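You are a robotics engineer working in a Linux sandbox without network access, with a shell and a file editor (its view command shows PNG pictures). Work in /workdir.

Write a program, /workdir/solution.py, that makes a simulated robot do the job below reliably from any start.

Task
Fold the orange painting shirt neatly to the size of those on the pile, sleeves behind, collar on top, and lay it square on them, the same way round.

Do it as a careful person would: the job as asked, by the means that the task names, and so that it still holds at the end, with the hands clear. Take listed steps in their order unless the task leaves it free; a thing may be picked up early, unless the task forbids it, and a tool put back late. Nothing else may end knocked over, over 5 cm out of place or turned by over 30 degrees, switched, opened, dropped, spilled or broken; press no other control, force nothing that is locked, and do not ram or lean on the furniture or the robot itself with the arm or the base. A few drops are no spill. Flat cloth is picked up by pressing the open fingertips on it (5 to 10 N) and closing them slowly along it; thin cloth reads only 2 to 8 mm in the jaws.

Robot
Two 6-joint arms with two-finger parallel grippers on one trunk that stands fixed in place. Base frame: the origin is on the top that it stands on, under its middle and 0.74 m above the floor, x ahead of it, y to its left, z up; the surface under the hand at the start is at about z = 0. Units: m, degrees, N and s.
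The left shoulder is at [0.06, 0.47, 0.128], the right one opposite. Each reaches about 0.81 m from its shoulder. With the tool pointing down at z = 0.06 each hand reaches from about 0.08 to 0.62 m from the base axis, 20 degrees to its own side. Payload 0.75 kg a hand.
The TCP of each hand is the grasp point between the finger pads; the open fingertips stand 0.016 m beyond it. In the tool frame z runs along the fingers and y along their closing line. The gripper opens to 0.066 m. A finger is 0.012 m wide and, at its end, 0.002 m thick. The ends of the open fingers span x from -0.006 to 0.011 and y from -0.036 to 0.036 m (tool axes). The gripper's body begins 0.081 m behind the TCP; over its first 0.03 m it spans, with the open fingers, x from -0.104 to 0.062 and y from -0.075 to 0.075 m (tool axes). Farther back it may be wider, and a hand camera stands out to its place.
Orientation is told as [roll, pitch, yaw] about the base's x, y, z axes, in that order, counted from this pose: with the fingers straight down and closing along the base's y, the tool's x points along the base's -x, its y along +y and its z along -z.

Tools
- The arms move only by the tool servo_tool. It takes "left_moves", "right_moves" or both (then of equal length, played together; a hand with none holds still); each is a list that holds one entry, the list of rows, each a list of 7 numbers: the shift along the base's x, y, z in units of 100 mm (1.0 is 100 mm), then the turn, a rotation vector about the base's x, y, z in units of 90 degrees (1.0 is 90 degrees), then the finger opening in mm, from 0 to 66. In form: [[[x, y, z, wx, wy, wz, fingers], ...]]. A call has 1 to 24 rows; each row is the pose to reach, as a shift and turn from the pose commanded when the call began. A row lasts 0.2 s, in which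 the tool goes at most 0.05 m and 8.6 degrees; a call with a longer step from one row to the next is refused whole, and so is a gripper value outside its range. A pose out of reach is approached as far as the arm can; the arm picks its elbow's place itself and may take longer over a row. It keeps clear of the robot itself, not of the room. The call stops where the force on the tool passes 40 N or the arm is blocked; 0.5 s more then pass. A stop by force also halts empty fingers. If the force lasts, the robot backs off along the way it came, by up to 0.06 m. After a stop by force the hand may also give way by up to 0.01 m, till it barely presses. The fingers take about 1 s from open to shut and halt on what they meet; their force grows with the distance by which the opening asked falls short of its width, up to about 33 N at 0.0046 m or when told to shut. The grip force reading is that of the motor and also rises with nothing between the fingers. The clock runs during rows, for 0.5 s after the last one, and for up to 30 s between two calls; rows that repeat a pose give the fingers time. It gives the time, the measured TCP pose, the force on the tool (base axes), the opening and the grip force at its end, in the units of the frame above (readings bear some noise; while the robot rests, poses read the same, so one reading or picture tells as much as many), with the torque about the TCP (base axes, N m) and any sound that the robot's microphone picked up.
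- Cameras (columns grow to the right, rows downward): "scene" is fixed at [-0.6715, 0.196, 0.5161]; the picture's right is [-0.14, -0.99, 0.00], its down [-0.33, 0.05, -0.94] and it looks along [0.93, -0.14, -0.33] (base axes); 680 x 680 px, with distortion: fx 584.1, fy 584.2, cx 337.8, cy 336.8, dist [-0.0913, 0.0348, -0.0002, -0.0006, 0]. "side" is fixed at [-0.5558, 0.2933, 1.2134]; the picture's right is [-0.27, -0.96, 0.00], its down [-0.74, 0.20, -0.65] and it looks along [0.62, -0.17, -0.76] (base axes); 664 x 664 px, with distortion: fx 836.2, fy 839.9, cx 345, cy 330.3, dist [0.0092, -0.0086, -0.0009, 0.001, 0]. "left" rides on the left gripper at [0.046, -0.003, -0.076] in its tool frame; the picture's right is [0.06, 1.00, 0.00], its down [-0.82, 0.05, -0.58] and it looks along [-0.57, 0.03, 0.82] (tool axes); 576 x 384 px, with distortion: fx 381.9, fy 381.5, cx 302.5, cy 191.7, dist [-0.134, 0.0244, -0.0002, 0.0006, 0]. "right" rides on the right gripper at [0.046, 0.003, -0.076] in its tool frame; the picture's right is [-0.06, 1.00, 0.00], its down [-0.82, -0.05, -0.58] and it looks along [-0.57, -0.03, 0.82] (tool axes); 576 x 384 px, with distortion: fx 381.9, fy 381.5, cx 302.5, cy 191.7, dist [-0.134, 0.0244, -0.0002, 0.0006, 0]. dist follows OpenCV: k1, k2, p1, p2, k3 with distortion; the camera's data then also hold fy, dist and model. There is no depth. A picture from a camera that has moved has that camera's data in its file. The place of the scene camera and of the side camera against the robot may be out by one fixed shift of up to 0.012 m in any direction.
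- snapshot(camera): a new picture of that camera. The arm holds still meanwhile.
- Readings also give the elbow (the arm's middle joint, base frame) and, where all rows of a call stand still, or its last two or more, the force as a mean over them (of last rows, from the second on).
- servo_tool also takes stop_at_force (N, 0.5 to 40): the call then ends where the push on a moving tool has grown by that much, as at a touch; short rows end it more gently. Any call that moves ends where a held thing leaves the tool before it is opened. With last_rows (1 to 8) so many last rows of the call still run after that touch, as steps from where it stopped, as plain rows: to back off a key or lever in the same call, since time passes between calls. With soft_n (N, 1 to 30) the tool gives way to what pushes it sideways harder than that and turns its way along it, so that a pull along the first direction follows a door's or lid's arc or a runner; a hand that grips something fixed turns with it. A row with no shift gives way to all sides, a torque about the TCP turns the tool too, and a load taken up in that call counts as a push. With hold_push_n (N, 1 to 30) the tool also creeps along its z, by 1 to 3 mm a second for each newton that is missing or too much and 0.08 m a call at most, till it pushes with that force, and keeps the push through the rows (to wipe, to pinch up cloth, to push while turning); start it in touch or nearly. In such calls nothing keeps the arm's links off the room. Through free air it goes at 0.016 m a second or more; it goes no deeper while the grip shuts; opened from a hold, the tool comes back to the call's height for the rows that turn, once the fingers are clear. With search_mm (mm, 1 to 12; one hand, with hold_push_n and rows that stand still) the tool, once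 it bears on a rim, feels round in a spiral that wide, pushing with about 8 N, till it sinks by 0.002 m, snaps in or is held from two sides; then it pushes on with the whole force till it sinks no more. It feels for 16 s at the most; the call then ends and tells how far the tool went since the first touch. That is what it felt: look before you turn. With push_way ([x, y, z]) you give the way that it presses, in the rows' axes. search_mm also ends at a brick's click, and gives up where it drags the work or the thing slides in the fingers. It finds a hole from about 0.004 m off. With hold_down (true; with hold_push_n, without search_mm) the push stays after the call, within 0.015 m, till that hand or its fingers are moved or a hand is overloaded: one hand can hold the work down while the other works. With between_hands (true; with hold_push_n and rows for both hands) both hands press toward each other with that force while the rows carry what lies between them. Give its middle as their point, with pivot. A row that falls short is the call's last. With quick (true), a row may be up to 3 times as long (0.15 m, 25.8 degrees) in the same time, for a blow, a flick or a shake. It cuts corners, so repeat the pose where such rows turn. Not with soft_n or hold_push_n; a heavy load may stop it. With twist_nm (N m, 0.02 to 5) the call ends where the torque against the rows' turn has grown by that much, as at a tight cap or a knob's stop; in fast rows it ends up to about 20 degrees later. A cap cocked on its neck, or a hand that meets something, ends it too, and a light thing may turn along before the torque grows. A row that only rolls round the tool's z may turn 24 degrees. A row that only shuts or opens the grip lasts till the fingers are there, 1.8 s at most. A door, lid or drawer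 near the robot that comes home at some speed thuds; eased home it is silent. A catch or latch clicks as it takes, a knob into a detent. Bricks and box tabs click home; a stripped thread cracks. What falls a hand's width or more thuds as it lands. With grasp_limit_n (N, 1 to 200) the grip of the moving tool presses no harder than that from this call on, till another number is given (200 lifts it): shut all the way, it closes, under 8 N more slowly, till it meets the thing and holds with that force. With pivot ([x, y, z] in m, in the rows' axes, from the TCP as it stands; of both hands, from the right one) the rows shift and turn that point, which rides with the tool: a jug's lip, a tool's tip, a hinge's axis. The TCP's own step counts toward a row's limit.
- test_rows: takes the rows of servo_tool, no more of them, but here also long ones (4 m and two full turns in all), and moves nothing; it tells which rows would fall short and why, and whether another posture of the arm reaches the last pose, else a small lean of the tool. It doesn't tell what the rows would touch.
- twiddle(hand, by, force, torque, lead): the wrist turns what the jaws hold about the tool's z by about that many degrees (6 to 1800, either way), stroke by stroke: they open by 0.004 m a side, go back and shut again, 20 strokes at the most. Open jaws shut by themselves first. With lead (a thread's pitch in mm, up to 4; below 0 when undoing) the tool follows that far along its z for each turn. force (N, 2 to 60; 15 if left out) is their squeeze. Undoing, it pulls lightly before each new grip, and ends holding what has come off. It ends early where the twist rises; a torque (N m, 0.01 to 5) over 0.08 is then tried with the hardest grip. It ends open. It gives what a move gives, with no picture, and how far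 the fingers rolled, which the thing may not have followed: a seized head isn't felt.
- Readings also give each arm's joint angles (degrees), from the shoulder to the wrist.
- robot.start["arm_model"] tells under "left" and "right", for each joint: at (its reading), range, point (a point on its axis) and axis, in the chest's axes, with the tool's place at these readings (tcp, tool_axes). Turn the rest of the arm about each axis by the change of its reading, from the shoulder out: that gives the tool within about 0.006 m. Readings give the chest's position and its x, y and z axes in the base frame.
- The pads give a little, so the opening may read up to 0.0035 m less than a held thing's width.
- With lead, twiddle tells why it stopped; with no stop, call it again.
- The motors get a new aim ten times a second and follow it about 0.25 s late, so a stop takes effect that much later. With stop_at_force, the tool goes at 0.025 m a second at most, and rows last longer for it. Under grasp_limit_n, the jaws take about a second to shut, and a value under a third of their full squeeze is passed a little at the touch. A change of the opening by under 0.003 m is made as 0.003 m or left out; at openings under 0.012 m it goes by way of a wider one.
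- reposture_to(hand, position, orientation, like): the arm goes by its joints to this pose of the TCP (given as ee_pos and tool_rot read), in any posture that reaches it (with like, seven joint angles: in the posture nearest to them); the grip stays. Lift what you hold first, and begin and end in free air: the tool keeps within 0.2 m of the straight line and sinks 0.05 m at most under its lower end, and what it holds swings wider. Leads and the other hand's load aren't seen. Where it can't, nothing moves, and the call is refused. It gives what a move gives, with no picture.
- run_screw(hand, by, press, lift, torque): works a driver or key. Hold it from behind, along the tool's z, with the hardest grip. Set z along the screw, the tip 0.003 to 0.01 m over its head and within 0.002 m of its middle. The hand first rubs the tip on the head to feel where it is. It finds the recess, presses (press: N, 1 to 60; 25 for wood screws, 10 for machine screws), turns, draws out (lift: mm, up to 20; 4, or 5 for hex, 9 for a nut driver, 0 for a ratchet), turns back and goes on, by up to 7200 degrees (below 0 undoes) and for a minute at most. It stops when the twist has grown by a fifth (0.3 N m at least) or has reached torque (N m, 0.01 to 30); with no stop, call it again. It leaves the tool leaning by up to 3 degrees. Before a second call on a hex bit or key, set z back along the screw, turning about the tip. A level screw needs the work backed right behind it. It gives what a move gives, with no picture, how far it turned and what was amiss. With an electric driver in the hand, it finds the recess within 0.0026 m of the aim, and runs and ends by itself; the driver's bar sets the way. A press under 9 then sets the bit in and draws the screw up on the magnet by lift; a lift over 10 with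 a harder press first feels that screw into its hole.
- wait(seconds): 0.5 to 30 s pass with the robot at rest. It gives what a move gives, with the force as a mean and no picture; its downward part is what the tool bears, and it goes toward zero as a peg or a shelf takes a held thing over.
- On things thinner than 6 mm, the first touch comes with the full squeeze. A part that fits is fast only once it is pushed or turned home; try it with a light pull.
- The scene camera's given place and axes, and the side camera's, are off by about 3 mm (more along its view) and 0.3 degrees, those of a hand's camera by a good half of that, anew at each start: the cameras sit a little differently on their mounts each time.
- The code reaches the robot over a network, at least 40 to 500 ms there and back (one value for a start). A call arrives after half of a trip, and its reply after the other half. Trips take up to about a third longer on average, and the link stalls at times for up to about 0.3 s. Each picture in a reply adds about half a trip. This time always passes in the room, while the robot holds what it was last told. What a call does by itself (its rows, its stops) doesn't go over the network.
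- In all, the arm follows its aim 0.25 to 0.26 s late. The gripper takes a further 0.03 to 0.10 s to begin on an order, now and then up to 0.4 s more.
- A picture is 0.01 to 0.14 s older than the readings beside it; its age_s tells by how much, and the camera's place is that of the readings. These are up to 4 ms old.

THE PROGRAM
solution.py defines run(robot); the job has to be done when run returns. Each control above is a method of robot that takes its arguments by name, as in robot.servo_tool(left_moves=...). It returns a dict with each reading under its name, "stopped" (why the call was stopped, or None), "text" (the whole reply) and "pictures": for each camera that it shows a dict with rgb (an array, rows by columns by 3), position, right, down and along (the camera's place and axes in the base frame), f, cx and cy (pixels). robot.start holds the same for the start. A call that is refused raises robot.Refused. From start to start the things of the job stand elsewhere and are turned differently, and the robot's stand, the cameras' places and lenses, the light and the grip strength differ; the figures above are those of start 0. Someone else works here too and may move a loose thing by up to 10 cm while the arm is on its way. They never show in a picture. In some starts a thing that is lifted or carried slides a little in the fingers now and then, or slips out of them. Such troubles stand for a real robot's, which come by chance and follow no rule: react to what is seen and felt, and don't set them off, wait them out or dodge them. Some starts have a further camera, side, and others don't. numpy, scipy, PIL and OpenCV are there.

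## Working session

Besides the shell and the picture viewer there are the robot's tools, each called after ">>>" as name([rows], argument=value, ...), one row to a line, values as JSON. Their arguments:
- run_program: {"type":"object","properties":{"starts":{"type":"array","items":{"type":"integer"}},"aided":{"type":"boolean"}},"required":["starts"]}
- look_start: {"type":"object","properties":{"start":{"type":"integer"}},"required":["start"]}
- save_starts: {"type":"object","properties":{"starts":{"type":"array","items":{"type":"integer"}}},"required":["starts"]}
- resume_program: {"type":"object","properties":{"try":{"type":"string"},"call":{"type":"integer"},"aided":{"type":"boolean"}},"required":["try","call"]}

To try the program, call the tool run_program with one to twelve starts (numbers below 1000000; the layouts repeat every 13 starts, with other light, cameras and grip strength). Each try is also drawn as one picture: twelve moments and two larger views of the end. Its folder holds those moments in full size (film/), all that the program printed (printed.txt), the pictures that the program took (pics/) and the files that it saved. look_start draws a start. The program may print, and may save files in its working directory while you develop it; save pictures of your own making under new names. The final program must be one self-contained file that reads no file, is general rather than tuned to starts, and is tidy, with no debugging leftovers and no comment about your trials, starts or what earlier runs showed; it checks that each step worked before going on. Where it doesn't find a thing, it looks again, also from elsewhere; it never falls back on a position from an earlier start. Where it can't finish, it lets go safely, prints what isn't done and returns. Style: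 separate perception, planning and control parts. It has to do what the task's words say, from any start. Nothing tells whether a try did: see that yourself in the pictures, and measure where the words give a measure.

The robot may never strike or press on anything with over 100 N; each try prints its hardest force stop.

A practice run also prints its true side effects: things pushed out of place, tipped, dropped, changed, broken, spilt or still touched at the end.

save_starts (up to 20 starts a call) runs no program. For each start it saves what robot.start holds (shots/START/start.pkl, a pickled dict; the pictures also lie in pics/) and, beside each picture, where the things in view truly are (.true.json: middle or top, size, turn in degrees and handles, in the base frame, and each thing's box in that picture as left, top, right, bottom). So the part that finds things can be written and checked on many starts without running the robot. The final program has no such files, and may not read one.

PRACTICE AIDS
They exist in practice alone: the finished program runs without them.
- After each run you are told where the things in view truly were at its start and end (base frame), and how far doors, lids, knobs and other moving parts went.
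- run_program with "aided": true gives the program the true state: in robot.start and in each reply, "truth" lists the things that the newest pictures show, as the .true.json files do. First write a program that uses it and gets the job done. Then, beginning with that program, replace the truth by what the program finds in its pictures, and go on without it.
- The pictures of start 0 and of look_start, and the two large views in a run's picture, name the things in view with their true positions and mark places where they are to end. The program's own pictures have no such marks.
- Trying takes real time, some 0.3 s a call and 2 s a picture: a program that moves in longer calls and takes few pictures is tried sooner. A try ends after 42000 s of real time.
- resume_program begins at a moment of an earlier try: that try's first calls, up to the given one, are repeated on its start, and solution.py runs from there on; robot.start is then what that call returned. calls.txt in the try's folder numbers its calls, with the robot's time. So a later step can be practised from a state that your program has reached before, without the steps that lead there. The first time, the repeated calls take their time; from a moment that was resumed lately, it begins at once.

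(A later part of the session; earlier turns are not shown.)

```bash
cd /workdir; cat src/30_control.py; cat dev/t38.py | head -30
```

```text
# ======================================================================================
# Control: moving the arms, pinching and letting go
# ======================================================================================

OPEN = 66.0
JOINT_FRICTION = np.radians([0.1, 0.42, 0.42, 0.15, 0.15, 0.1])
# Sag of each joint by the lever of the elbow, of the wrist and of the tool (radians per metre).
JOINT_SAG = np.radians([[0, 0, 0], [1.22, 1.63, 1.5], [0, 1.55, 0.6], [0, 0, 2.4], [0, 0, 1.5], [0, 0, 0]])


def sag(hand, q):
    """How far the soft joints give under the arm's weight."""
    def heights(q):
        elbow, tcp, axes = arm_chain(hand, q)
        tool = TOOL_LENGTH * axes[..., 2, 2]
        return np.stack([elbow[..., 2], tcp[..., 2] - tool, tool], -1)

    levers = (heights(q[..., None, :] + 1e-4 * np.eye(6)) - heights(q)[..., None, :]) / 1e-4
    return -(JOINT_SAG * levers).sum(-1)


class Arms:
    """Both arms, driven by true joint angles: reading errors, sag and friction are made up for here."""

    def __init__(self, robot):
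        self.robot = robot
        self.reply = robot.start
        self.room = Room()
        self.errors = {hand: np.zeros(9) for hand in HANDS}
        self.opening = {hand: OPEN for hand in HANDS}
        self.balance = {hand: WhiteBalance() for hand in HANDS}
        self.posture, self.order, self.drift = {}, {}, {}
        for hand in HANDS:
            self.catch_up(hand)

    def read_joints(self, hand):
        axes = Rotation.from_euler("xyz", self.reply[f"{hand}_tool_rot"], degrees=True).as_matrix() @ TOOL_DOWN
        return joints_for(hand, np.array(self.reply[f"{hand}_ee_pos"]), axes)[0]

    def catch_up(self, hand, sagged=True):
        """Take the arm's aim from its readings, as at the start or after a call that was cut short."""
        q = self.read_joints(hand)
        self.posture[hand] = q + self.errors[hand][:6]
        self.order[hand] = tool_pose(hand, q - sagged * sag(hand, q))
        self.drift[hand] = np.zeros(6)

    def set_errors(self, errors):
        for hand in HANDS:
            self.posture[hand] = self.posture[hand] + (errors[hand] - self.errors[hand])[:6]
        self.errors = errors

    def tip(self, hand, measured=False):
        """The lower edge of the fingertips, as aimed at or as measured."""
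        q = self.read_joints(hand) + self.errors[hand][:6] if measured else self.posture[hand]
        tcp, axes = tool_pose(hand, q)
        return tcp - tcp_at(np.zeros(3), axes)

    def holds(self, hand, thickness=0.0007):
        return self.opening[hand] == 0 and self.reply[f"{hand}_grip_width"] > thickness

    def view(self, hand):
        view = View(self.robot.snapshot(camera=hand)["pictures"][hand], hand, self.read_joints(hand))
        view.correct(self.errors[hand])
        self.balance[hand].apply(view)
        return view

    def orders_for(self, hand, track):
        """The poses to ask for so that the arm truly follows the track."""
        aims, before = [], self.posture[hand]
        for q in track:
            self.drift[hand] = np.clip(self.drift[hand] + (q - before) / np.radians(0.6), -1, 1)
            aims.append(q + JOINT_FRICTION * self.drift[hand])
            before = q
        return tool_pose(hand, np.array(aims) - sag(hand, track) - self.errors[hand][:6])

    def play(self, tracks, openings=None, quick=False):
        """Follow tracks of joint angles, a row each; rows that are too long for one step are split."""
        count = len(next(iter(tracks.values())))
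        tracks = {hand: np.vstack([self.posture[hand], track]) for hand, track in tracks.items()}
        longest, widest = (0.135, np.radians(23.5)) if quick else (0.0425, np.radians(7.2))
        parts = np.ones(count)
        for hand, track in tracks.items():
            tcp, axes = tool_pose(hand, track)
            parts = np.max([parts, norm(np.diff(tcp, axis=0)) / longest,
                            norm(turn_between(axes[:-1], axes[1:])) / widest], 0)
        times = np.concatenate([i + np.arange(1, n + 1) / n for i, n in enumerate(np.ceil(parts).astype(int))])
        grips = {hand: np.broadcast_to((openings or {}).get(hand, self.opening[hand]), count) for hand in tracks}
        for chunk in np.array_split(times, np.ceil(len(times) / 24)):
            self.send({hand: np.stack([np.interp(chunk, np.arange(count + 1), joint) for joint in track.T], -1)
                       for hand, track in tracks.items()},
                      {hand: grips[hand][np.ceil(chunk - 1e-9).astype(int) - 1] for hand in tracks}, quick)

    def send(self, tracks, openings, quick):
        moves = {}
        for hand, track in tracks.items():
            tcp, axes = self.orders_for(hand, track)
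            origin, origin_axes = self.order[hand]
            steps = norm(np.diff(np.vstack([origin, tcp]), axis=0))
            turns = norm(turn_between(np.concatenate([[origin_axes], axes[:-1]]), axes))
            quick = bool(quick or steps.max() > 0.0498 or turns.max() > np.radians(8.5))
            moves[f"{hand}_moves"] = [np.column_stack(
                [10 * (tcp - origin), turn_between(origin_axes, axes) / (np.pi / 2), openings[hand]]).tolist()]
            self.posture[hand], self.order[hand] = track[-1], (tcp[-1], axes[-1])
            self.opening[hand] = float(openings[hand][-1])
        self.servo(list(tracks), **moves, **({"quick": True} if quick else {}))
        if any(self.opening[hand] == 0 and not self.holds(hand) for hand in tracks):
            raise Trouble("the cloth slipped out of the fingers")

    def servo(self, hands, **arguments):
        try:
            self.reply = self.robot.servo_tool(**arguments)
            astray = any(norm(self.tip(hand, True) - self.tip(hand)) > 0.035 for hand in hands)
            fault = self.reply["stopped"] or ((astray or "out of reach" in self.reply["text"]) and "it fell short")
        except self.robot.Refused as refusal:
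            fault = str(refusal)
        if fault:
            self.room.caution = min(self.room.caution + 0.005, 0.015) * (fault == "it fell short")
            for hand in hands:
                self.catch_up(hand)
                width = min(1000 * self.reply[f"{hand}_grip_width"], OPEN)
                self.opening[hand] = width if width > 15 else 0.0
            raise Trouble(f"a move was cut short ({fault})")

    def go(self, postures, openings=None):
        """Move through free air."""
        fixed = [hand for hand in HANDS if self.opening[hand] == 0 and hand not in postures]
        rows = free_route(self.posture, {**self.posture, **postures}, self.room, fixed)
        moving = [hand for hand in HANDS if hand in postures or np.abs(rows[hand] - self.posture[hand]).max() > 1e-6]
        self.play({hand: np.vstack([rows[hand], rows[hand][-1]]) for hand in moving}, openings, quick=True)

    def take_up(self, postures, opening=OPEN):
        """Go to these postures with empty hands; an arm that has none is parked."""
        goal = {hand: np.r_[PARKED[:5], self.posture[hand][5]] for hand in HANDS}
        goal = {hand: q for hand, q in goal.items()
                if np.abs(q - self.posture[hand]).max() > 1e-3 or self.opening[hand] != OPEN}
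        if goal or postures:
            self.go({**goal, **postures}, {hand: opening if hand in postures else OPEN for hand in HANDS})

    def anchor(self, hand):
        """Tell the robot the hand's order outright, since presses and stops shift it by amounts known only roughly."""
        tcp, axes = self.order[hand]
        try:
            self.reply = self.robot.reposture_to(
                hand=hand, position=tcp.tolist(), like=self.reply[f"{hand}_joint angles"],
                orientation=Rotation.from_matrix(axes @ TOOL_DOWN).as_euler("xyz", degrees=True).tolist())
        except self.robot.Refused:
            self.catch_up(hand)

    def approach(self, move):
        """Set the open fingers down where a move begins."""
        self.take_up({hand: track[0] for hand, track in move.tracks.items()}, move.opening)
        for hand in move.hands:
            self.anchor(hand)
        self.follow(move, np.r_[1:move.pinch + 1], move.opening)

    def press(self, move, push, shares):
        """Press the fingertips on the cloth with this force (N) while they shut, row by row, by these shares."""
        starts = {hand: self.tip(hand, True) for hand in move.hands}
        sweeps = {hand: at_height(spot - self.tip(hand)[:2], 0) for hand, spot in zip(move.hands, move.starts)}
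        moves = {f"{hand}_moves": [[[*(10 * share * sweep).tolist(), 0, 0, 0, (1 - share) * move.opening]
                                    for share in shares]] for hand, sweep in sweeps.items()}
        self.opening.update(dict.fromkeys(move.hands, 0.0))
        self.servo(move.hands, **moves, hold_push_n=push, push_way=[0, 0, -1])
        for hand, sweep in sweeps.items():
            tcp, axes = self.order[hand]
            self.order[hand] = tcp + sweep + ((self.tip(hand, True) - starts[hand])[2] - 0.001) * UP, axes
            tcp, axes = tool_pose(hand, self.posture[hand])
            self.posture[hand] = joints_for(hand, tcp + sweep, axes)[0]

    def pinch(self, move, push):
        """Shut the fingers slowly on the cloth; if they are stopped on the way, they go on from there."""
        for shares in ([0] * 7 + [0.16, 0.32, 0.48, 0.64, 1], [1, 1]):
            with contextlib.suppress(Trouble):
                return self.press(move, push, shares)
            for hand in move.hands:
                self.catch_up(hand, sagged=not self.reply["stopped"])

    def follow(self, move, rows, openings):
        self.play({hand: track[rows] for hand, track in move.tracks.items()}, dict.fromkeys(move.hands, openings))

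    def back_out(self, move):
        """Undo a pinch and draw back."""
        self.follow(move, np.r_[move.pinch, move.pinch, move.pinch:-1:-1], move.opening)

    def finish(self, move):
        """Carry the cloth on from the move's pause, let go and draw back."""
        rows = np.r_[move.pause + 1:move.release + 1, move.release, move.release:len(move.rows)]
        self.follow(move, rows, move.openings[-1] * (np.arange(len(rows)) > move.release - move.pause))

    def lead(self, hand, places):
        """Move one hand's fingertips on from where they are, through these places."""
        rows = trace([waypoint(np.array([place]), 0, 0) for place in [self.tip(hand), *places]])[:, 0]
        tracks, _ = plan_strokes({hand: Stroke(hand, rows, self.opening[hand])}, self.room, self.posture)
        self.play({hand: tracks[hand][1:]})

    def open(self, hands, opening):
        self.play({hand: self.posture[hand][None] for hand in hands}, dict.fromkeys(hands, opening))

    def drop(self, hand):
        """Open a hand where it stands, whatever else has failed."""
        self.opening[hand] = OPEN
        with contextlib.suppress(Trouble):
            self.servo([hand], **{f"{hand}_moves": [[[0, 0, 0, 0, 0, 0, OPEN]]]})


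from t30 import *
f='/tmp/collars2.pkl'
if not os.path.exists(f):
    R=[]
    for r,k,n,p,t,V,c,H in items((21,22,23,26)):
        T=next(t for t in V.truth if 'painting' in t['name']); neck=c.to_local(np.array(T['neck'][:2]))
        R.append((r,k,n,p,neck,neck_seam(V,c,H-.018),V.sample(at_height(c.to_table(lattice([.05,-.11],[.21,.11],.001)),H-.018))))
    pickle.dump(R,open(f,'wb'))
R=pickle.load(open(f,'rb'))
def samp(rgb,P): return cv2.remap(rgb,np.float32((P-[.05,-.11])[...,::-1]*1000),None,cv2.INTER_LINEAR)
def seam(rgb,P,pen=.04):
    shade=np.log(samp(rgb,P)[...,0]+5.); shade=cv2.GaussianBlur(shade,(0,0),.6,sigmaY=1.5)
    g=np.clip(np.minimum(shade[:,:-6],shade[:,6:])-shade[:,3:-3],-.03,.1); best=g[0]
    for row in g[1:]: best=row+ndimage.grey_dilation(best,structure=[-pen,0,-pen])
    return best.max()/len(g)
def back(rgb):
    y=np.arange(-.028,.0281,.001)[:,None]; x=np.arange(.126,.165,.001)[None]+6*y*y
    return max(seam(rgb,np.stack(np.broadcast_arrays(x+s*y,y+d),-1),.06) for s in (-.1,0,.1) for d in (-.01,0,.01))
def bp(rgb):
    L=np.log(rgb[...,0]+5.).astype(np.float32); o=morph(is_orange(rgb),cv2.MORPH_ERODE,2); d=np.clip(cv2.GaussianBlur(L,(0,0),1.5)-cv2.medianBlur(cv2.resize(rgb[...,0],None,fx=1,fy=1),9).astype(np.float32).__add__(5).__array_wrap__(np.log(cv2.medianBlur(np.ascontiguousarray(rgb[...,0]),9)+5.)).astype(np.float32),-.08,.02)*o
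    return cv2.GaussianBlur(d.astype(np.float32),(0,0),1.2)
def ncc(a,b):
    A,B=bp(a),bp(b); best=-1
    for ang in range(-8,9,2):
        T=cv2.warpAffine(A,cv2.getRotationMatrix2D((110,80),ang,1),A.shape[::-1])[30:120,45:175]
        best=max(best,cv2.matchTemplate(B[15:135,30:190],T,cv2.TM_CCOEFF_NORMED).max())
    return best
if __name__=='__main__':
  out=[]
  for a,b in zip(R,R[1:]):
```

```bash
cd /workdir/dev; ./py t21.py 26 2>&1 | cut -c1-200 | tail -24; grep -h -i -A12 'painting' /workdir/runs/026_start92/printed.txt | head -5 | cut -c1-300; ls /workdir/runs/026_start92 | head -20; cat /workdir/shots/*/pics/*scene*.true.json 2>/dev/null | head -c 1500
```

```text
26 102 11 202 air [-106   91  -78  106  -64   71   93  -13] end [-105  103  -81  106  -66   81   99  -14] z 46 ['6.7', '6.2'] 
26 102 11 355 air [-118   79  -84   92  -90   83   93  -12] end [-116   89  -86   91  -93   88   94   -9] z 47 ['7.8', '7.0'] overhang 0.009 
26 102 11 558 air [-103   86  -82  106  -75  102   98    4] end [-101   95  -83  103  -77  102   98    6] z 47 ['5.9', '7.3'] overhang 0.014 
26 105 1 371 air [-99  65 -91  86 -87  94  82   4] end [-99  91 -95  86 -84  92  85   4] z 44 ['7.7', '8.0'] overhang 0.01 s
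26 105 1 608 air [-107   80  -88   93  -51   93   85   27] end [-105   93  -91   96  -71   82   87   27] z 47 ['7.2', '6.3'] 
26 106 2 181 air [-108   74  -82   94  -70   85   94   -6] end [-102   98  -92   91  -74   88  103   -7] z 49 ['6.2', '7.0'] overhang 0.005 
26 106 2 324 air [-108   70  -88   93  -75   90   96    5] end [-103   84  -91   99  -88   93  100    7] z 43 ['6.5', '7.3'] overhang 0.006 
26 109 5 433 air [-112   76  -91   83  -46   93   95   26] end [-105   93  -98   85  -60  103  102   28] z 47 ['7.6', '7.6'] overhang 0.005 
26 91 0 227 air [-103   86  -98  101  -65   69  103   21] end [-99 105 -98 100 -76  89 111  20] z 39 ['7.2', '6.6'] overhang 0.007 
26 91 0 500 air [-106  107  -95   86  -33   70  102   14] end [-103   92  -98   85  -81  109  108   14] z 41 ['6.7', '6.9'] overhang 0.013 
26 92 1 390 air [-113   71  -81  106  -79  105   75   11] end [-111   94  -82  105  -77   98   77   12] z 39 ['8.3', '7.3'] overhang 0.011 
26 93 2 226 air [-106   73  -88  100  -79   88   82    8] end [-105   90  -89  100  -85   91   89    9] z 45 ['6.6', '7.5'] overhang 0.009 
26 93 2 377 air [-106   77  -97   91  -66   79   99    4] end [-103   94  -97   92  -81   84  107    3] z 43 ['6.0', '5.9'] overhang 0.013 
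26 93 2 629 air [-105   79  -86   94  -84   81   94   -4] end [-105   97  -90   95  -84   86  101    1] z 45 ['7.2', '6.2'] overhang 0.008 
26 94 3 179 air [-114   72  -57  104  -81   94   96   11] end [-112  106  -58  101  -93   70  112   15] z 53 ['7.4', '5.8'] 
26 94 3 364 air [-102   68 -103   83  -74   80   97    1] end [ -98   94 -108   79 -100   78  111   -4] z 47 ['7.9', '8.4'] overhang 0.016 
26 94 3 544 air [-103   81 -103   86  -46   73   98   -3] end [-100  110  -99   89  -80   86  113    6] z 42 ['8.4', '7.9'] overhang 0.015 
26 95 4 388 air [-109   76 -106   79  -63   86   87   24] end [-107   94 -110   78  -72   97   89   27] z 44 ['6.1', '7.7'] overhang 0.018 
26 97 6 262 air [-111   81 -103   81  -40   92   84    8] end [-109   89 -102   84  -67   95   91    7] z 48 ['6.9', '8.7'] overhang 0.012 
calls.txt
d
film
film.png
log.txt
m044_draw73.jpg
m055_draw47.jpg
m068_stre45.jpg
m081_spre37.jpg
m095_spre36.jpg
m109_spre35.jpg
m124_spre38.jpg
m138_spre25.jpg
m152_flat.jpg
m152_spre18.jpg
m166_flat.jpg
m166_spre17.jpg
m180_draw18.jpg
m180_flat.jpg
m191_stre46.jpg
{"time_s": 0.0, "things": [{"name": "orange painting shirt", "centre": [0.197, 0.194, 0.028], "corners": [[0.082, 0.226, 0.013], [0.23, 0.086, 0.011], [0.324, 0.198, 0.008], [0.16, 0.286, 0.038]], "top_z": 0.073, "own_corners": [[0.133, 0.184, 0.002], [0.195, 0.116, 0.002], [0.234, 0.104, 0.001], [0.123, 0.25, 0.001]], "lies_open": 0.2, "neck": [0.297, 0.217, 0.002], "box": [201, 403, 321, 491]}, {"name": "folded orange shirt", "centre": [0.241, -0.158, 0.031], "size": [0.189, 0.229, 0.021], "yaw": -83.0, "tilt": 0, "foot_top_z": [0.021, 0.042], "box": [389, 385, 522, 447]}, {"name": "folded orange shirt", "centre": [0.253, -0.148, 0.01], "size": [0.189, 0.229, 0.021], "yaw": -86.0, "tilt": 0, "foot_top_z":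 [-0.002, 0.022], "box": [387, 401, 514, 457]}]}{"time_s": 0.0, "things": [{"name": "orange painting shirt", "centre": [0.127, 0.1, 0.028], "corners": [[0.052, 0.194, 0.013], [0.091, -0.006, 0.011], [0.232, 0.03, 0.008], [0.15, 0.197, 0.038]], "top_z": 0.073, "own_corners": [[0.069, 0.13, 0.002], [0.08, 0.039, 0.002], [0.105, 0.006, 0.001], [0.1, 0.189, 0.001]], "lies_open": 0.21, "neck": [0.221, 0.06, 0.002], "box": [202, 407, 333, 488]}, {"name": "folded orange shirt", "centre": [0.136, -0.265, 0.031], "size": [0.189, 0.229, 0.021], "yaw": -100.0, "tilt": 0, "foot_top_z": [0.021, 0.042], "box": [440, 406, 569, 463]}, {"name": "folded orange shirt", "centre": [0.145, -0.267, 0.01], "size": [0.189, 0.229, 0.021], "yaw": -103.0, "tilt": 0, "foot_top_z": [-0.002, 0.022], "box
```

```bash
cd /workdir/dev; ls ../runs/026_start93/m*ob* ../runs/026_start106/m*ob* ../runs/026_start91/m*ob* | head -30; sed -n '/^def oblique/,/^[a-zA-Z_]/p' hooks.py; cat mont.py; ./py mont.py 3 576 ../runs/026_start106/m*_ob*.jpg ../runs/026_start91/m*_ob*.jpg
```

```text
../runs/026_start106/m183_ob.jpg
../runs/026_start106/m185_ob.jpg
../runs/026_start106/m326_ob.jpg
../runs/026_start106/m328_ob.jpg
../runs/026_start91/m229_ob.jpg
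../runs/026_start91/m231_ob.jpg
../runs/026_start91/m502_ob.jpg
../runs/026_start91/m504_ob.jpg
../runs/026_start93/m228_ob.jpg
../runs/026_start93/m230_ob.jpg
../runs/026_start93/m379_ob.jpg
../runs/026_start93/m381_ob.jpg
../runs/026_start93/m631_ob.jpg
../runs/026_start93/m633_ob.jpg
def oblique(job,c,h,name):
    arms=job.arms
    for hand in HANDS:
        P=at_height(c,h); places=P+.27*unit(at_height(heading(np.arange(24)*np.pi/12),.6))
        q,pl,_=camera_postures(job.cameras[hand],places,unit(P-places),arms.room)
        pair={hand:q,OTHER[hand]:PARKED}; ok=(gap_between_arms(pair['left'],pair['right'])>.05)&((arm_balls(hand,q)[...,2]-BALL_RADII).min(-1)>.095)
        if not ok.any(): continue
        q=q[ok]; arms.take_up({hand:q[np.argmin(np.abs(q[:,5])+np.abs(q[:,3]))]}); cv2.imwrite(f'm{Dev.calls+1:03d}_{name}.jpg',arms.view(hand).rgb[...,::-1])

_isf=is_flat
import sys,cv2,numpy as np
def mont(ims,cols=3,w=576,names=None):
    l=[]
    for i,a in enumerate(ims):
        a=cv2.resize(a,(w,int(a.shape[0]*w/a.shape[1])),interpolation=cv2.INTER_AREA if w<a.shape[1] else cv2.INTER_CUBIC)
        if names: cv2.putText(a,names[i],(3,14),0,.5,(0,0,0),3);cv2.putText(a,names[i],(3,14),0,.5,(0,255,255),1)
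        l.append(a)
    rows=[]
    for i in range(0,len(l),cols):
        r=l[i:i+cols];h=max(a.shape[0] for a in r)
        r=[np.pad(a,((0,h-a.shape[0]),(0,0),(0,0))) for a in r]+[np.zeros((h,w,3),np.uint8)]*(cols-len(r))
        rows.append(np.hstack(r))
    return np.vstack(rows)
if __name__=='__main__':
    fs=sys.argv[3:]
    cv2.imwrite('/workdir/v/a.png',mont([cv2.imread(f) for f in fs],int(sys.argv[1]),int(sys.argv[2]),[f.split('/')[-1] for f in fs]))
```

View /workdir/v/a.png

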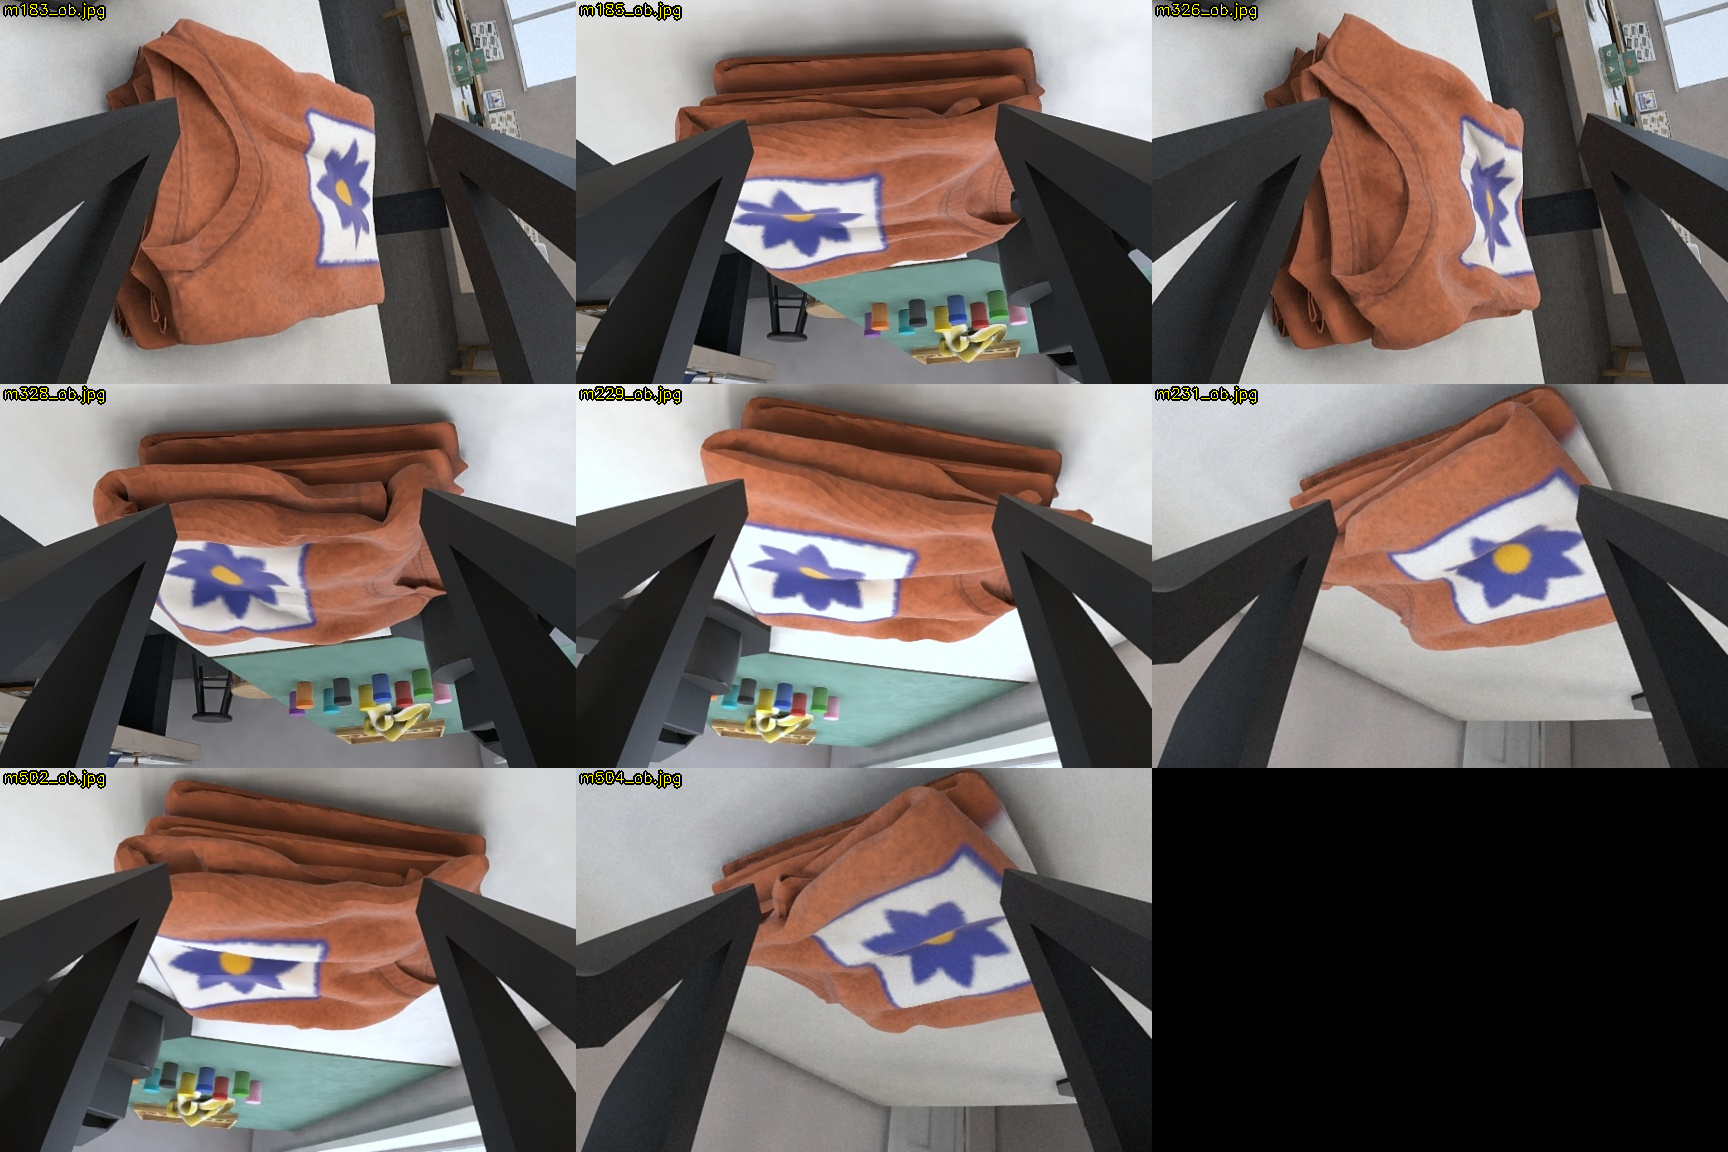

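```bash
cd /workdir; cat src/20_reach.py
```

```text
# ======================================================================================
# Planning: postures and paths of the arms
# ======================================================================================

PARKED = np.radians([25, -42, 100, 0, 105, 0])
YAWS = np.radians(np.arange(-180, 180, 10))
LEANS = np.radians(np.arange(-110, 111, 5))
TIP = np.array([0.002, 0.0, FINGERTIP])
EASY_SPAN = 0.58


class Room:
    """What the arms must keep clear of: the mast, their own bases, the table, the walls and the pile.

    The caution widens the berth round the robot's own parts after a move has fallen short.
    """

    def __init__(self, wall_behind=-0.2, wall_ahead=0.56, pile=None):
        self.wall_ahead, self.wall_behind, self.pile, self.caution = wall_ahead, wall_behind, pile, 0.0

    def floor(self, xy):
        """How high the fingertips have to stay so as not to push the pile."""
        return (self.pile.height + 0.012) * np.clip((0.035 - self.pile.distance(xy)) / 0.02, 0, 1)

    def gap(self, hand, q, opening=0.066):
        def beside(axis, radius, top):
            return np.hypot(np.maximum(norm(balls[..., :2] - axis) - radius, 0), np.maximum(z - top, 0))

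        balls, foot = arm_balls(hand, q, opening), SHOULDER[hand][:2]
        x, y, z = np.moveaxis(balls, -1, 0)
        pole = np.hypot(x + 0.3 * np.clip(z - 0.08, 0, 0.5) - 0.07 * (z > 0.58), y)
        robot = np.min([pole - np.interp(z - BALL_RADII, [0.52, 0.6], [0.04, 0.07]), beside(0, MAST_FOOT, 0.08),
                        beside(foot, ARM_FOOT + 0.012, 0.1), beside(foot, 0.07, 0.19)], 0) - self.caution
        table = np.where(np.arange(len(BALL_RADII)) < 2, 1, z - 0.015)
        walls = np.minimum(self.wall_ahead - x, x - self.wall_behind) - 0.005
        return (np.minimum(robot, np.minimum(table, walls)) - BALL_RADII).min(-1)


def camera_postures(view, places, along, room):
    """Postures that put the hand's camera at such places, looking along such ways; with its places and axes."""
    right = unit(np.cross(along, [1.0, 0, 0]))
    spins = turn(2, np.radians(np.arange(0, 360, 20)))
    cameras = (np.stack([right, np.cross(along, right), along], -1)[:, None] @ spins).reshape(-1, 3, 3)
    places = np.repeat(places, len(spins), 0)
    axes = cameras @ view.mount[1].T
    q, possible = joints_for(view.hand, places - axes @ view.mount[0], axes)
    possible &= (np.abs(q[:, 3]) < np.radians(60)) & (q[:, 4] > np.radians(25)) & (q[:, 2] > np.radians(33))
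    possible[possible] = room.gap(view.hand, q[possible]) > 0.025
    return q[possible], places[possible], cameras[possible]


def calibration_postures(view, flower, room, seed):
    """Postures on the hand's own side that look at the print from all round, in the order of the wrist's roll."""
    side = SIDE[view.hand]
    places = lattice([0.1, -0.1, 0.22], [0.45, 0.45, 0.57], 0.05).reshape(-1, 3) * [1, side, 1]
    q, places, _ = camera_postures(view, places, unit(flower - places), room)
    own_side = (side * arm_balls(view.hand, q)[..., 1] - BALL_RADII).min(-1) > 0.03
    easy = (q[:, 0] > np.radians(-40)) & (q[:, 0] < np.radians(100)) & (q[:, 2] < np.radians(145))
    steepness = np.where(own_side & easy, unit(places - flower)[:, 2], 0)
    q = q[steepness > min(0.55, 0.8 * steepness.max())]
    scaled = q * [2, 2, 1.5, 1.5, 1.5, 0.7]
    chosen = [np.random.default_rng(seed).integers(len(q))]
    while len(chosen) < 8:
        chosen.append(np.argmax(norm(scaled[:, None] - scaled[chosen]).min(1)))
    return sorted(q[chosen], key=lambda posture: posture[5])


class Lookouts:
    """The postures from which a hand's camera looks down on the table while the other arm is parked."""

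    def __init__(self, view, room):
        self.view, self.clear = copy.copy(view), clear_of_fingers(view)
        spots = lattice([0.04, -0.07], [0.46, 0.42], 0.07).reshape(-1, 2) * [1, SIDE[view.hand]]
        places = np.vstack([at_height(spots, height) for height in (0.44, 0.56)])
        ways = unit(at_height(np.vstack([[0, 0], 0.35 * heading(np.arange(6) * np.pi / 3)]), -1))
        q, places, axes = camera_postures(
            view, np.repeat(places, len(ways), 0), np.tile(ways, (len(places), 1)), room)
        pair = {view.hand: q, OTHER[view.hand]: PARKED}
        free = gap_between_arms(pair["left"], pair["right"]) > 0.08
        self.q, self.view.position, self.view.axes = q[free], places[free, None], axes[free]

    def best(self, points, now, used):
        """The posture that sees most of the points most steeply and is unlike those used, with its worth."""
        columns, rows = np.moveaxis(self.view.project(points).astype(int), -1, 0)
        seen = self.clear[rows.clip(0, self.clear.shape[0] - 1), columns.clip(0, self.clear.shape[1] - 1)] > 0
        steepness = unit(self.view.position - points)[..., 2]
        worth = (seen * np.where(steepness > 0.81, steepness, 0.3 * steepness)).mean(1)
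        worth -= 0.01 * np.abs(self.q - now).max(1)
        for posture in used:
            worth -= np.abs(self.q - posture).max(1) < 0.3
        return worth.max(), self.q[np.argmax(worth)]


def joint_ramp(start, end):
    """Rows, by hand, that go straight in the joints at the pace of free moves."""
    count = 1
    for hand in HANDS:
        tcp, axes = tool_pose(hand, np.linspace(start[hand], end[hand], 13))
        count = max(count, 12 * norm(np.diff(tcp, axis=0)).max() / 0.085,
                    12 * norm(turn_between(axes[:-1], axes[1:])).max() / np.radians(21))
    return {hand: np.linspace(start[hand], end[hand], int(np.ceil(count)) + 1)[1:] for hand in HANDS}


def free_route(start, goal, room, fixed=()):
    """Rows from one pair of postures to another that keep clear of everything; fixed hands stay put."""
    def margins(postures):
        gaps = [gap_between_arms(postures["left"], postures["right"]) - 0.04]
        for hand, q in postures.items():
            gaps += [room.gap(hand, q) - 0.015, arm_balls(hand, q)[..., 2] - BALL_RADII - 0.09]
        return np.array([np.min(gap) for gap in gaps])

    def drawn_back(hand, share, amount, swinging):
        q = start[hand] + share * (goal[hand] - start[hand])
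        swing = swinging * (np.minimum(q[0], PARKED[0]) - q[0])
        return q if hand in fixed else q + amount * np.r_[swing, (PARKED - q)[1:5], 0]

    def detours():
        yield []
        for shares in ([(0.5, 0.5)], [(1, 0)], [(0, 1)], [(0.15, 0.15), (0.85, 0.85)], [(0, 0), (1, 1)]):
            for amounts in sorted(itertools.product((0, 0.3, 0.6, 1), repeat=2), key=sum):
                for swinging in (0.5, 0):
                    yield [{hand: drawn_back(hand, share[i], amounts[i], swinging) for i, hand in enumerate(HANDS)}
                           for share in shares]

    start, goal = ({hand: postures[hand] for hand in HANDS} for postures in (start, goal))
    allowed = np.minimum(np.minimum(margins(start), margins(goal)) - 0.004, 0)
    best, least = None, 0.012
    for detour in detours():
        legs = list(zip([start] + detour, detour + [goal]))
        way = {hand: np.concatenate([np.linspace(a[hand], b[hand], 40) for a, b in legs]) for hand in HANDS}
        lack = (allowed - margins(way)).max()
        if lack < least:
            best, least = legs, lack
        if lack <= 0:
            break
    if best is None:
        raise Trouble("no free way for the arms")
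    ramps = [joint_ramp(*leg) for leg in best]
    return {hand: np.concatenate([ramp[hand] for ramp in ramps]) for hand in HANDS}


class Stroke:
    """A path of one hand's fingertips, from rows of x, y, z, the tool's yaw and how firmly that is to be kept.

    The slants (plane vectors, radians) tell which way the tool tilts from straight down. Up to the row of a pinch
    the hand stands off the path along its closing line; after it, the tool swings outward as far as the reach asks.
    """

    def __init__(self, hand, rows, openings, pinch=-np.inf, slants=(0, 0), standoff=(0, 0)):
        self.points, self.yaw, self.firmness, self.pinch = rows[:, :3], rows[:, 3], rows[:, 4], pinch
        self.openings = np.broadcast_to(openings, len(rows)) / 1000
        self.standoffs = (np.arange(len(rows)) <= pinch)[:, None] * at_height(standoff, 0)
        reach, tool = self.points - SHOULDER[hand], TOOL_LENGTH + FINGERTIP
        outward = unit(reach[:, :2])
        kink = np.arccos(np.clip((norm(reach) ** 2 + tool ** 2 - EASY_SPAN ** 2) / (2 * tool * norm(reach)), -1, 0.9))
        swing = np.clip(np.arccos(-unit(reach)[:, 2]) - kink - (outward * slants).sum(-1), 0, 1.3)
        swing *= np.clip((np.arange(len(rows)) - pinch) / 4, 0, 1)
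        self.tilts = Rotation.from_rotvec(at_height(-across(slants + swing[:, None] * outward), 0)).as_matrix()

    def pose(self, index, twist, lean):
        axes = self.tilts[index] @ tool_axes(self.yaw[index] + twist, lean)
        closing = unit(axes[..., 1] * [1, 1, 0])
        tips = self.points[index] + closing * (closing * self.standoffs[index]).sum(-1, keepdims=True)
        return tcp_at(tips, axes), axes


def tcp_at(tips, axes):
    """Where the TCP is when the lower edge of the fingertips is at these points."""
    return tips - axes @ TIP + 0.007 * np.abs(axes[..., 2:, 0]) * UP


def posture_costs(hand, stroke, room, other):
    """For each point of a stroke and each way to hold the tool: how awkward that is (inf if impossible).

    other is the other arm's track of joint angles, or its stroke if that is yet to be planned, or None.
    """
    tcp, axes = stroke.pose(np.arange(len(stroke.points))[:, None, None], YAWS[:, None], LEANS)
    q, possible = joints_for(hand, tcp, axes)
    if stroke.pinch >= 0:
        pressed = tcp[stroke.pinch] - stroke.standoffs[0] - 0.008 * UP
        possible[stroke.pinch] &= joints_for(hand, pressed, axes[stroke.pinch])[1]
    cost = (8 * stroke.firmness[:, None] * wrap(YAWS, np.pi) ** 2)[..., None] + 0.5 * LEANS ** 2
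    possible &= cost < 12
    index = np.nonzero(possible)[0]
    gap, crowding = room.gap(hand, q[possible], stroke.openings[index]), 0
    if isinstance(other, Stroke):
        way = (other.points - stroke.points)[index, None]
        beyond = ((arm_balls(hand, q[possible]) - stroke.points[index, None] - way / 2) * unit(way)).sum(-1)
        crowding = 40 * np.clip((beyond + BALL_RADII).max(-1) + 0.01, 0, 1)
    elif other is not None:
        pair = {hand: q[possible], OTHER[hand]: other[index]}
        gap = np.minimum(gap, gap_between_arms(pair["left"], pair["right"]) - 0.015 - room.caution)
    slack = np.minimum(q[possible] - JOINT_MIN, JOINT_MAX - q[possible]).min(-1)
    extra = np.full(cost.shape, np.inf)
    tight = crowding + 60 * np.clip(0.02 - gap, 0, 1) + 6 * np.clip(0.12 - slack, 0, 1) + 0.02 * q[possible, 5] ** 2
    extra[possible] = np.where(gap > 0, tight, np.inf)
    return cost + extra, q


def plan_stroke(hand, stroke, room, other=None, start_q=None):
    """Joint angles along a stroke, with the tool turned and leaned as little as the reach allows, and the cost."""
    costs, q = posture_costs(hand, stroke, room, other)
    total = costs[0]
    if start_q is not None:
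        apart = np.where(np.isfinite(total), np.abs(q[0] - start_q).max(-1), np.inf)
        total = np.where(apart <= apart.min(), total, np.inf)
    moves = list(itertools.product(range(-1, 2), range(-3, 4)))
    origins = []
    for cost, before, after in zip(costs[1:], q[..., 3::2], q[1:, ..., 3::2]):
        padded = np.pad(np.dstack([total, before]), ((0, 0), (3, 3), (0, 0)), constant_values=np.inf)
        options = np.array([np.roll(padded, move, (0, 1))[:, 3:-3] for move in moves])
        rolls = np.abs(options[..., 1:] - after).max(-1)
        options = np.where(rolls < 0.8, options[..., 0] + (np.square(moves) @ [0.12, 0.08])[:, None, None], np.inf)
        origins.append(options.argmin(0))
        total = options.min(0) + cost
    if not np.isfinite(total.min()):
        raise Trouble(f"the {hand} hand cannot follow the path")
    states = [np.array(np.unravel_index(total.argmin(), total.shape))]
    for origin in origins[::-1]:
        states.append(states[-1] - moves[origin[states[-1][0] % len(YAWS), states[-1][1]]])
    states = np.array(states[::-1])
    coarse = q[np.arange(len(states)), states[:, 0] % len(YAWS), states[:, 1]]
    eased = ndimage.gaussian_filter1d(states.astype(float), 1.0, axis=0, mode="nearest")
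    offsets = [YAWS[0], LEANS[0]] + eased * [YAWS[1] - YAWS[0], LEANS[1] - LEANS[0]]
    fine, possible = joints_for(hand, *stroke.pose(np.arange(len(states)), *offsets.T))
    possible &= np.abs(fine - coarse).max(-1) < 0.5
    return np.where(possible[:, None], fine, coarse), total.min() / len(states)


def plan_strokes(strokes, room, now=None):
    """Joint angles for strokes of equal length that are played together, and the cost.

    now holds the postures of hands that go on from where they are, or that stay there.
    """
    now = now or {}
    count = len(next(iter(strokes.values())).points)
    tracks = {hand: np.tile(q, (count, 1)) for hand, q in now.items() if hand not in strokes}
    farthest_first = sorted(strokes, key=lambda hand: -norm(strokes[hand].points - SHOULDER[hand]).max())
    total = 0
    for hand in farthest_first:
        other = tracks.get(OTHER[hand], strokes.get(OTHER[hand]))
        tracks[hand], cost = plan_stroke(hand, strokes[hand], room, other, now.get(hand))
        total += cost
    return {hand: tracks[hand] for hand in strokes}, total


def waypoint(points, yaw, firmness):
    """The rows of all hands' strokes at one moment."""
    return np.column_stack([points, *np.broadcast_arrays(yaw, firmness, points[:, 0])[:2]])


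def trace(waypoints):
    """Rows (moment by hand by column) that lead through the waypoints, all hands in step."""
    rows = [np.array(waypoints[:1])]
    for a, b in zip(waypoints, waypoints[1:]):
        count = max(norm((b - a)[:, :3]).max() / 0.041, np.abs(b - a)[:, 3].max() / np.radians(14), 1)
        rows.append(np.linspace(a, b, int(np.ceil(count)) + 1)[1:])
    return np.concatenate(rows)
```

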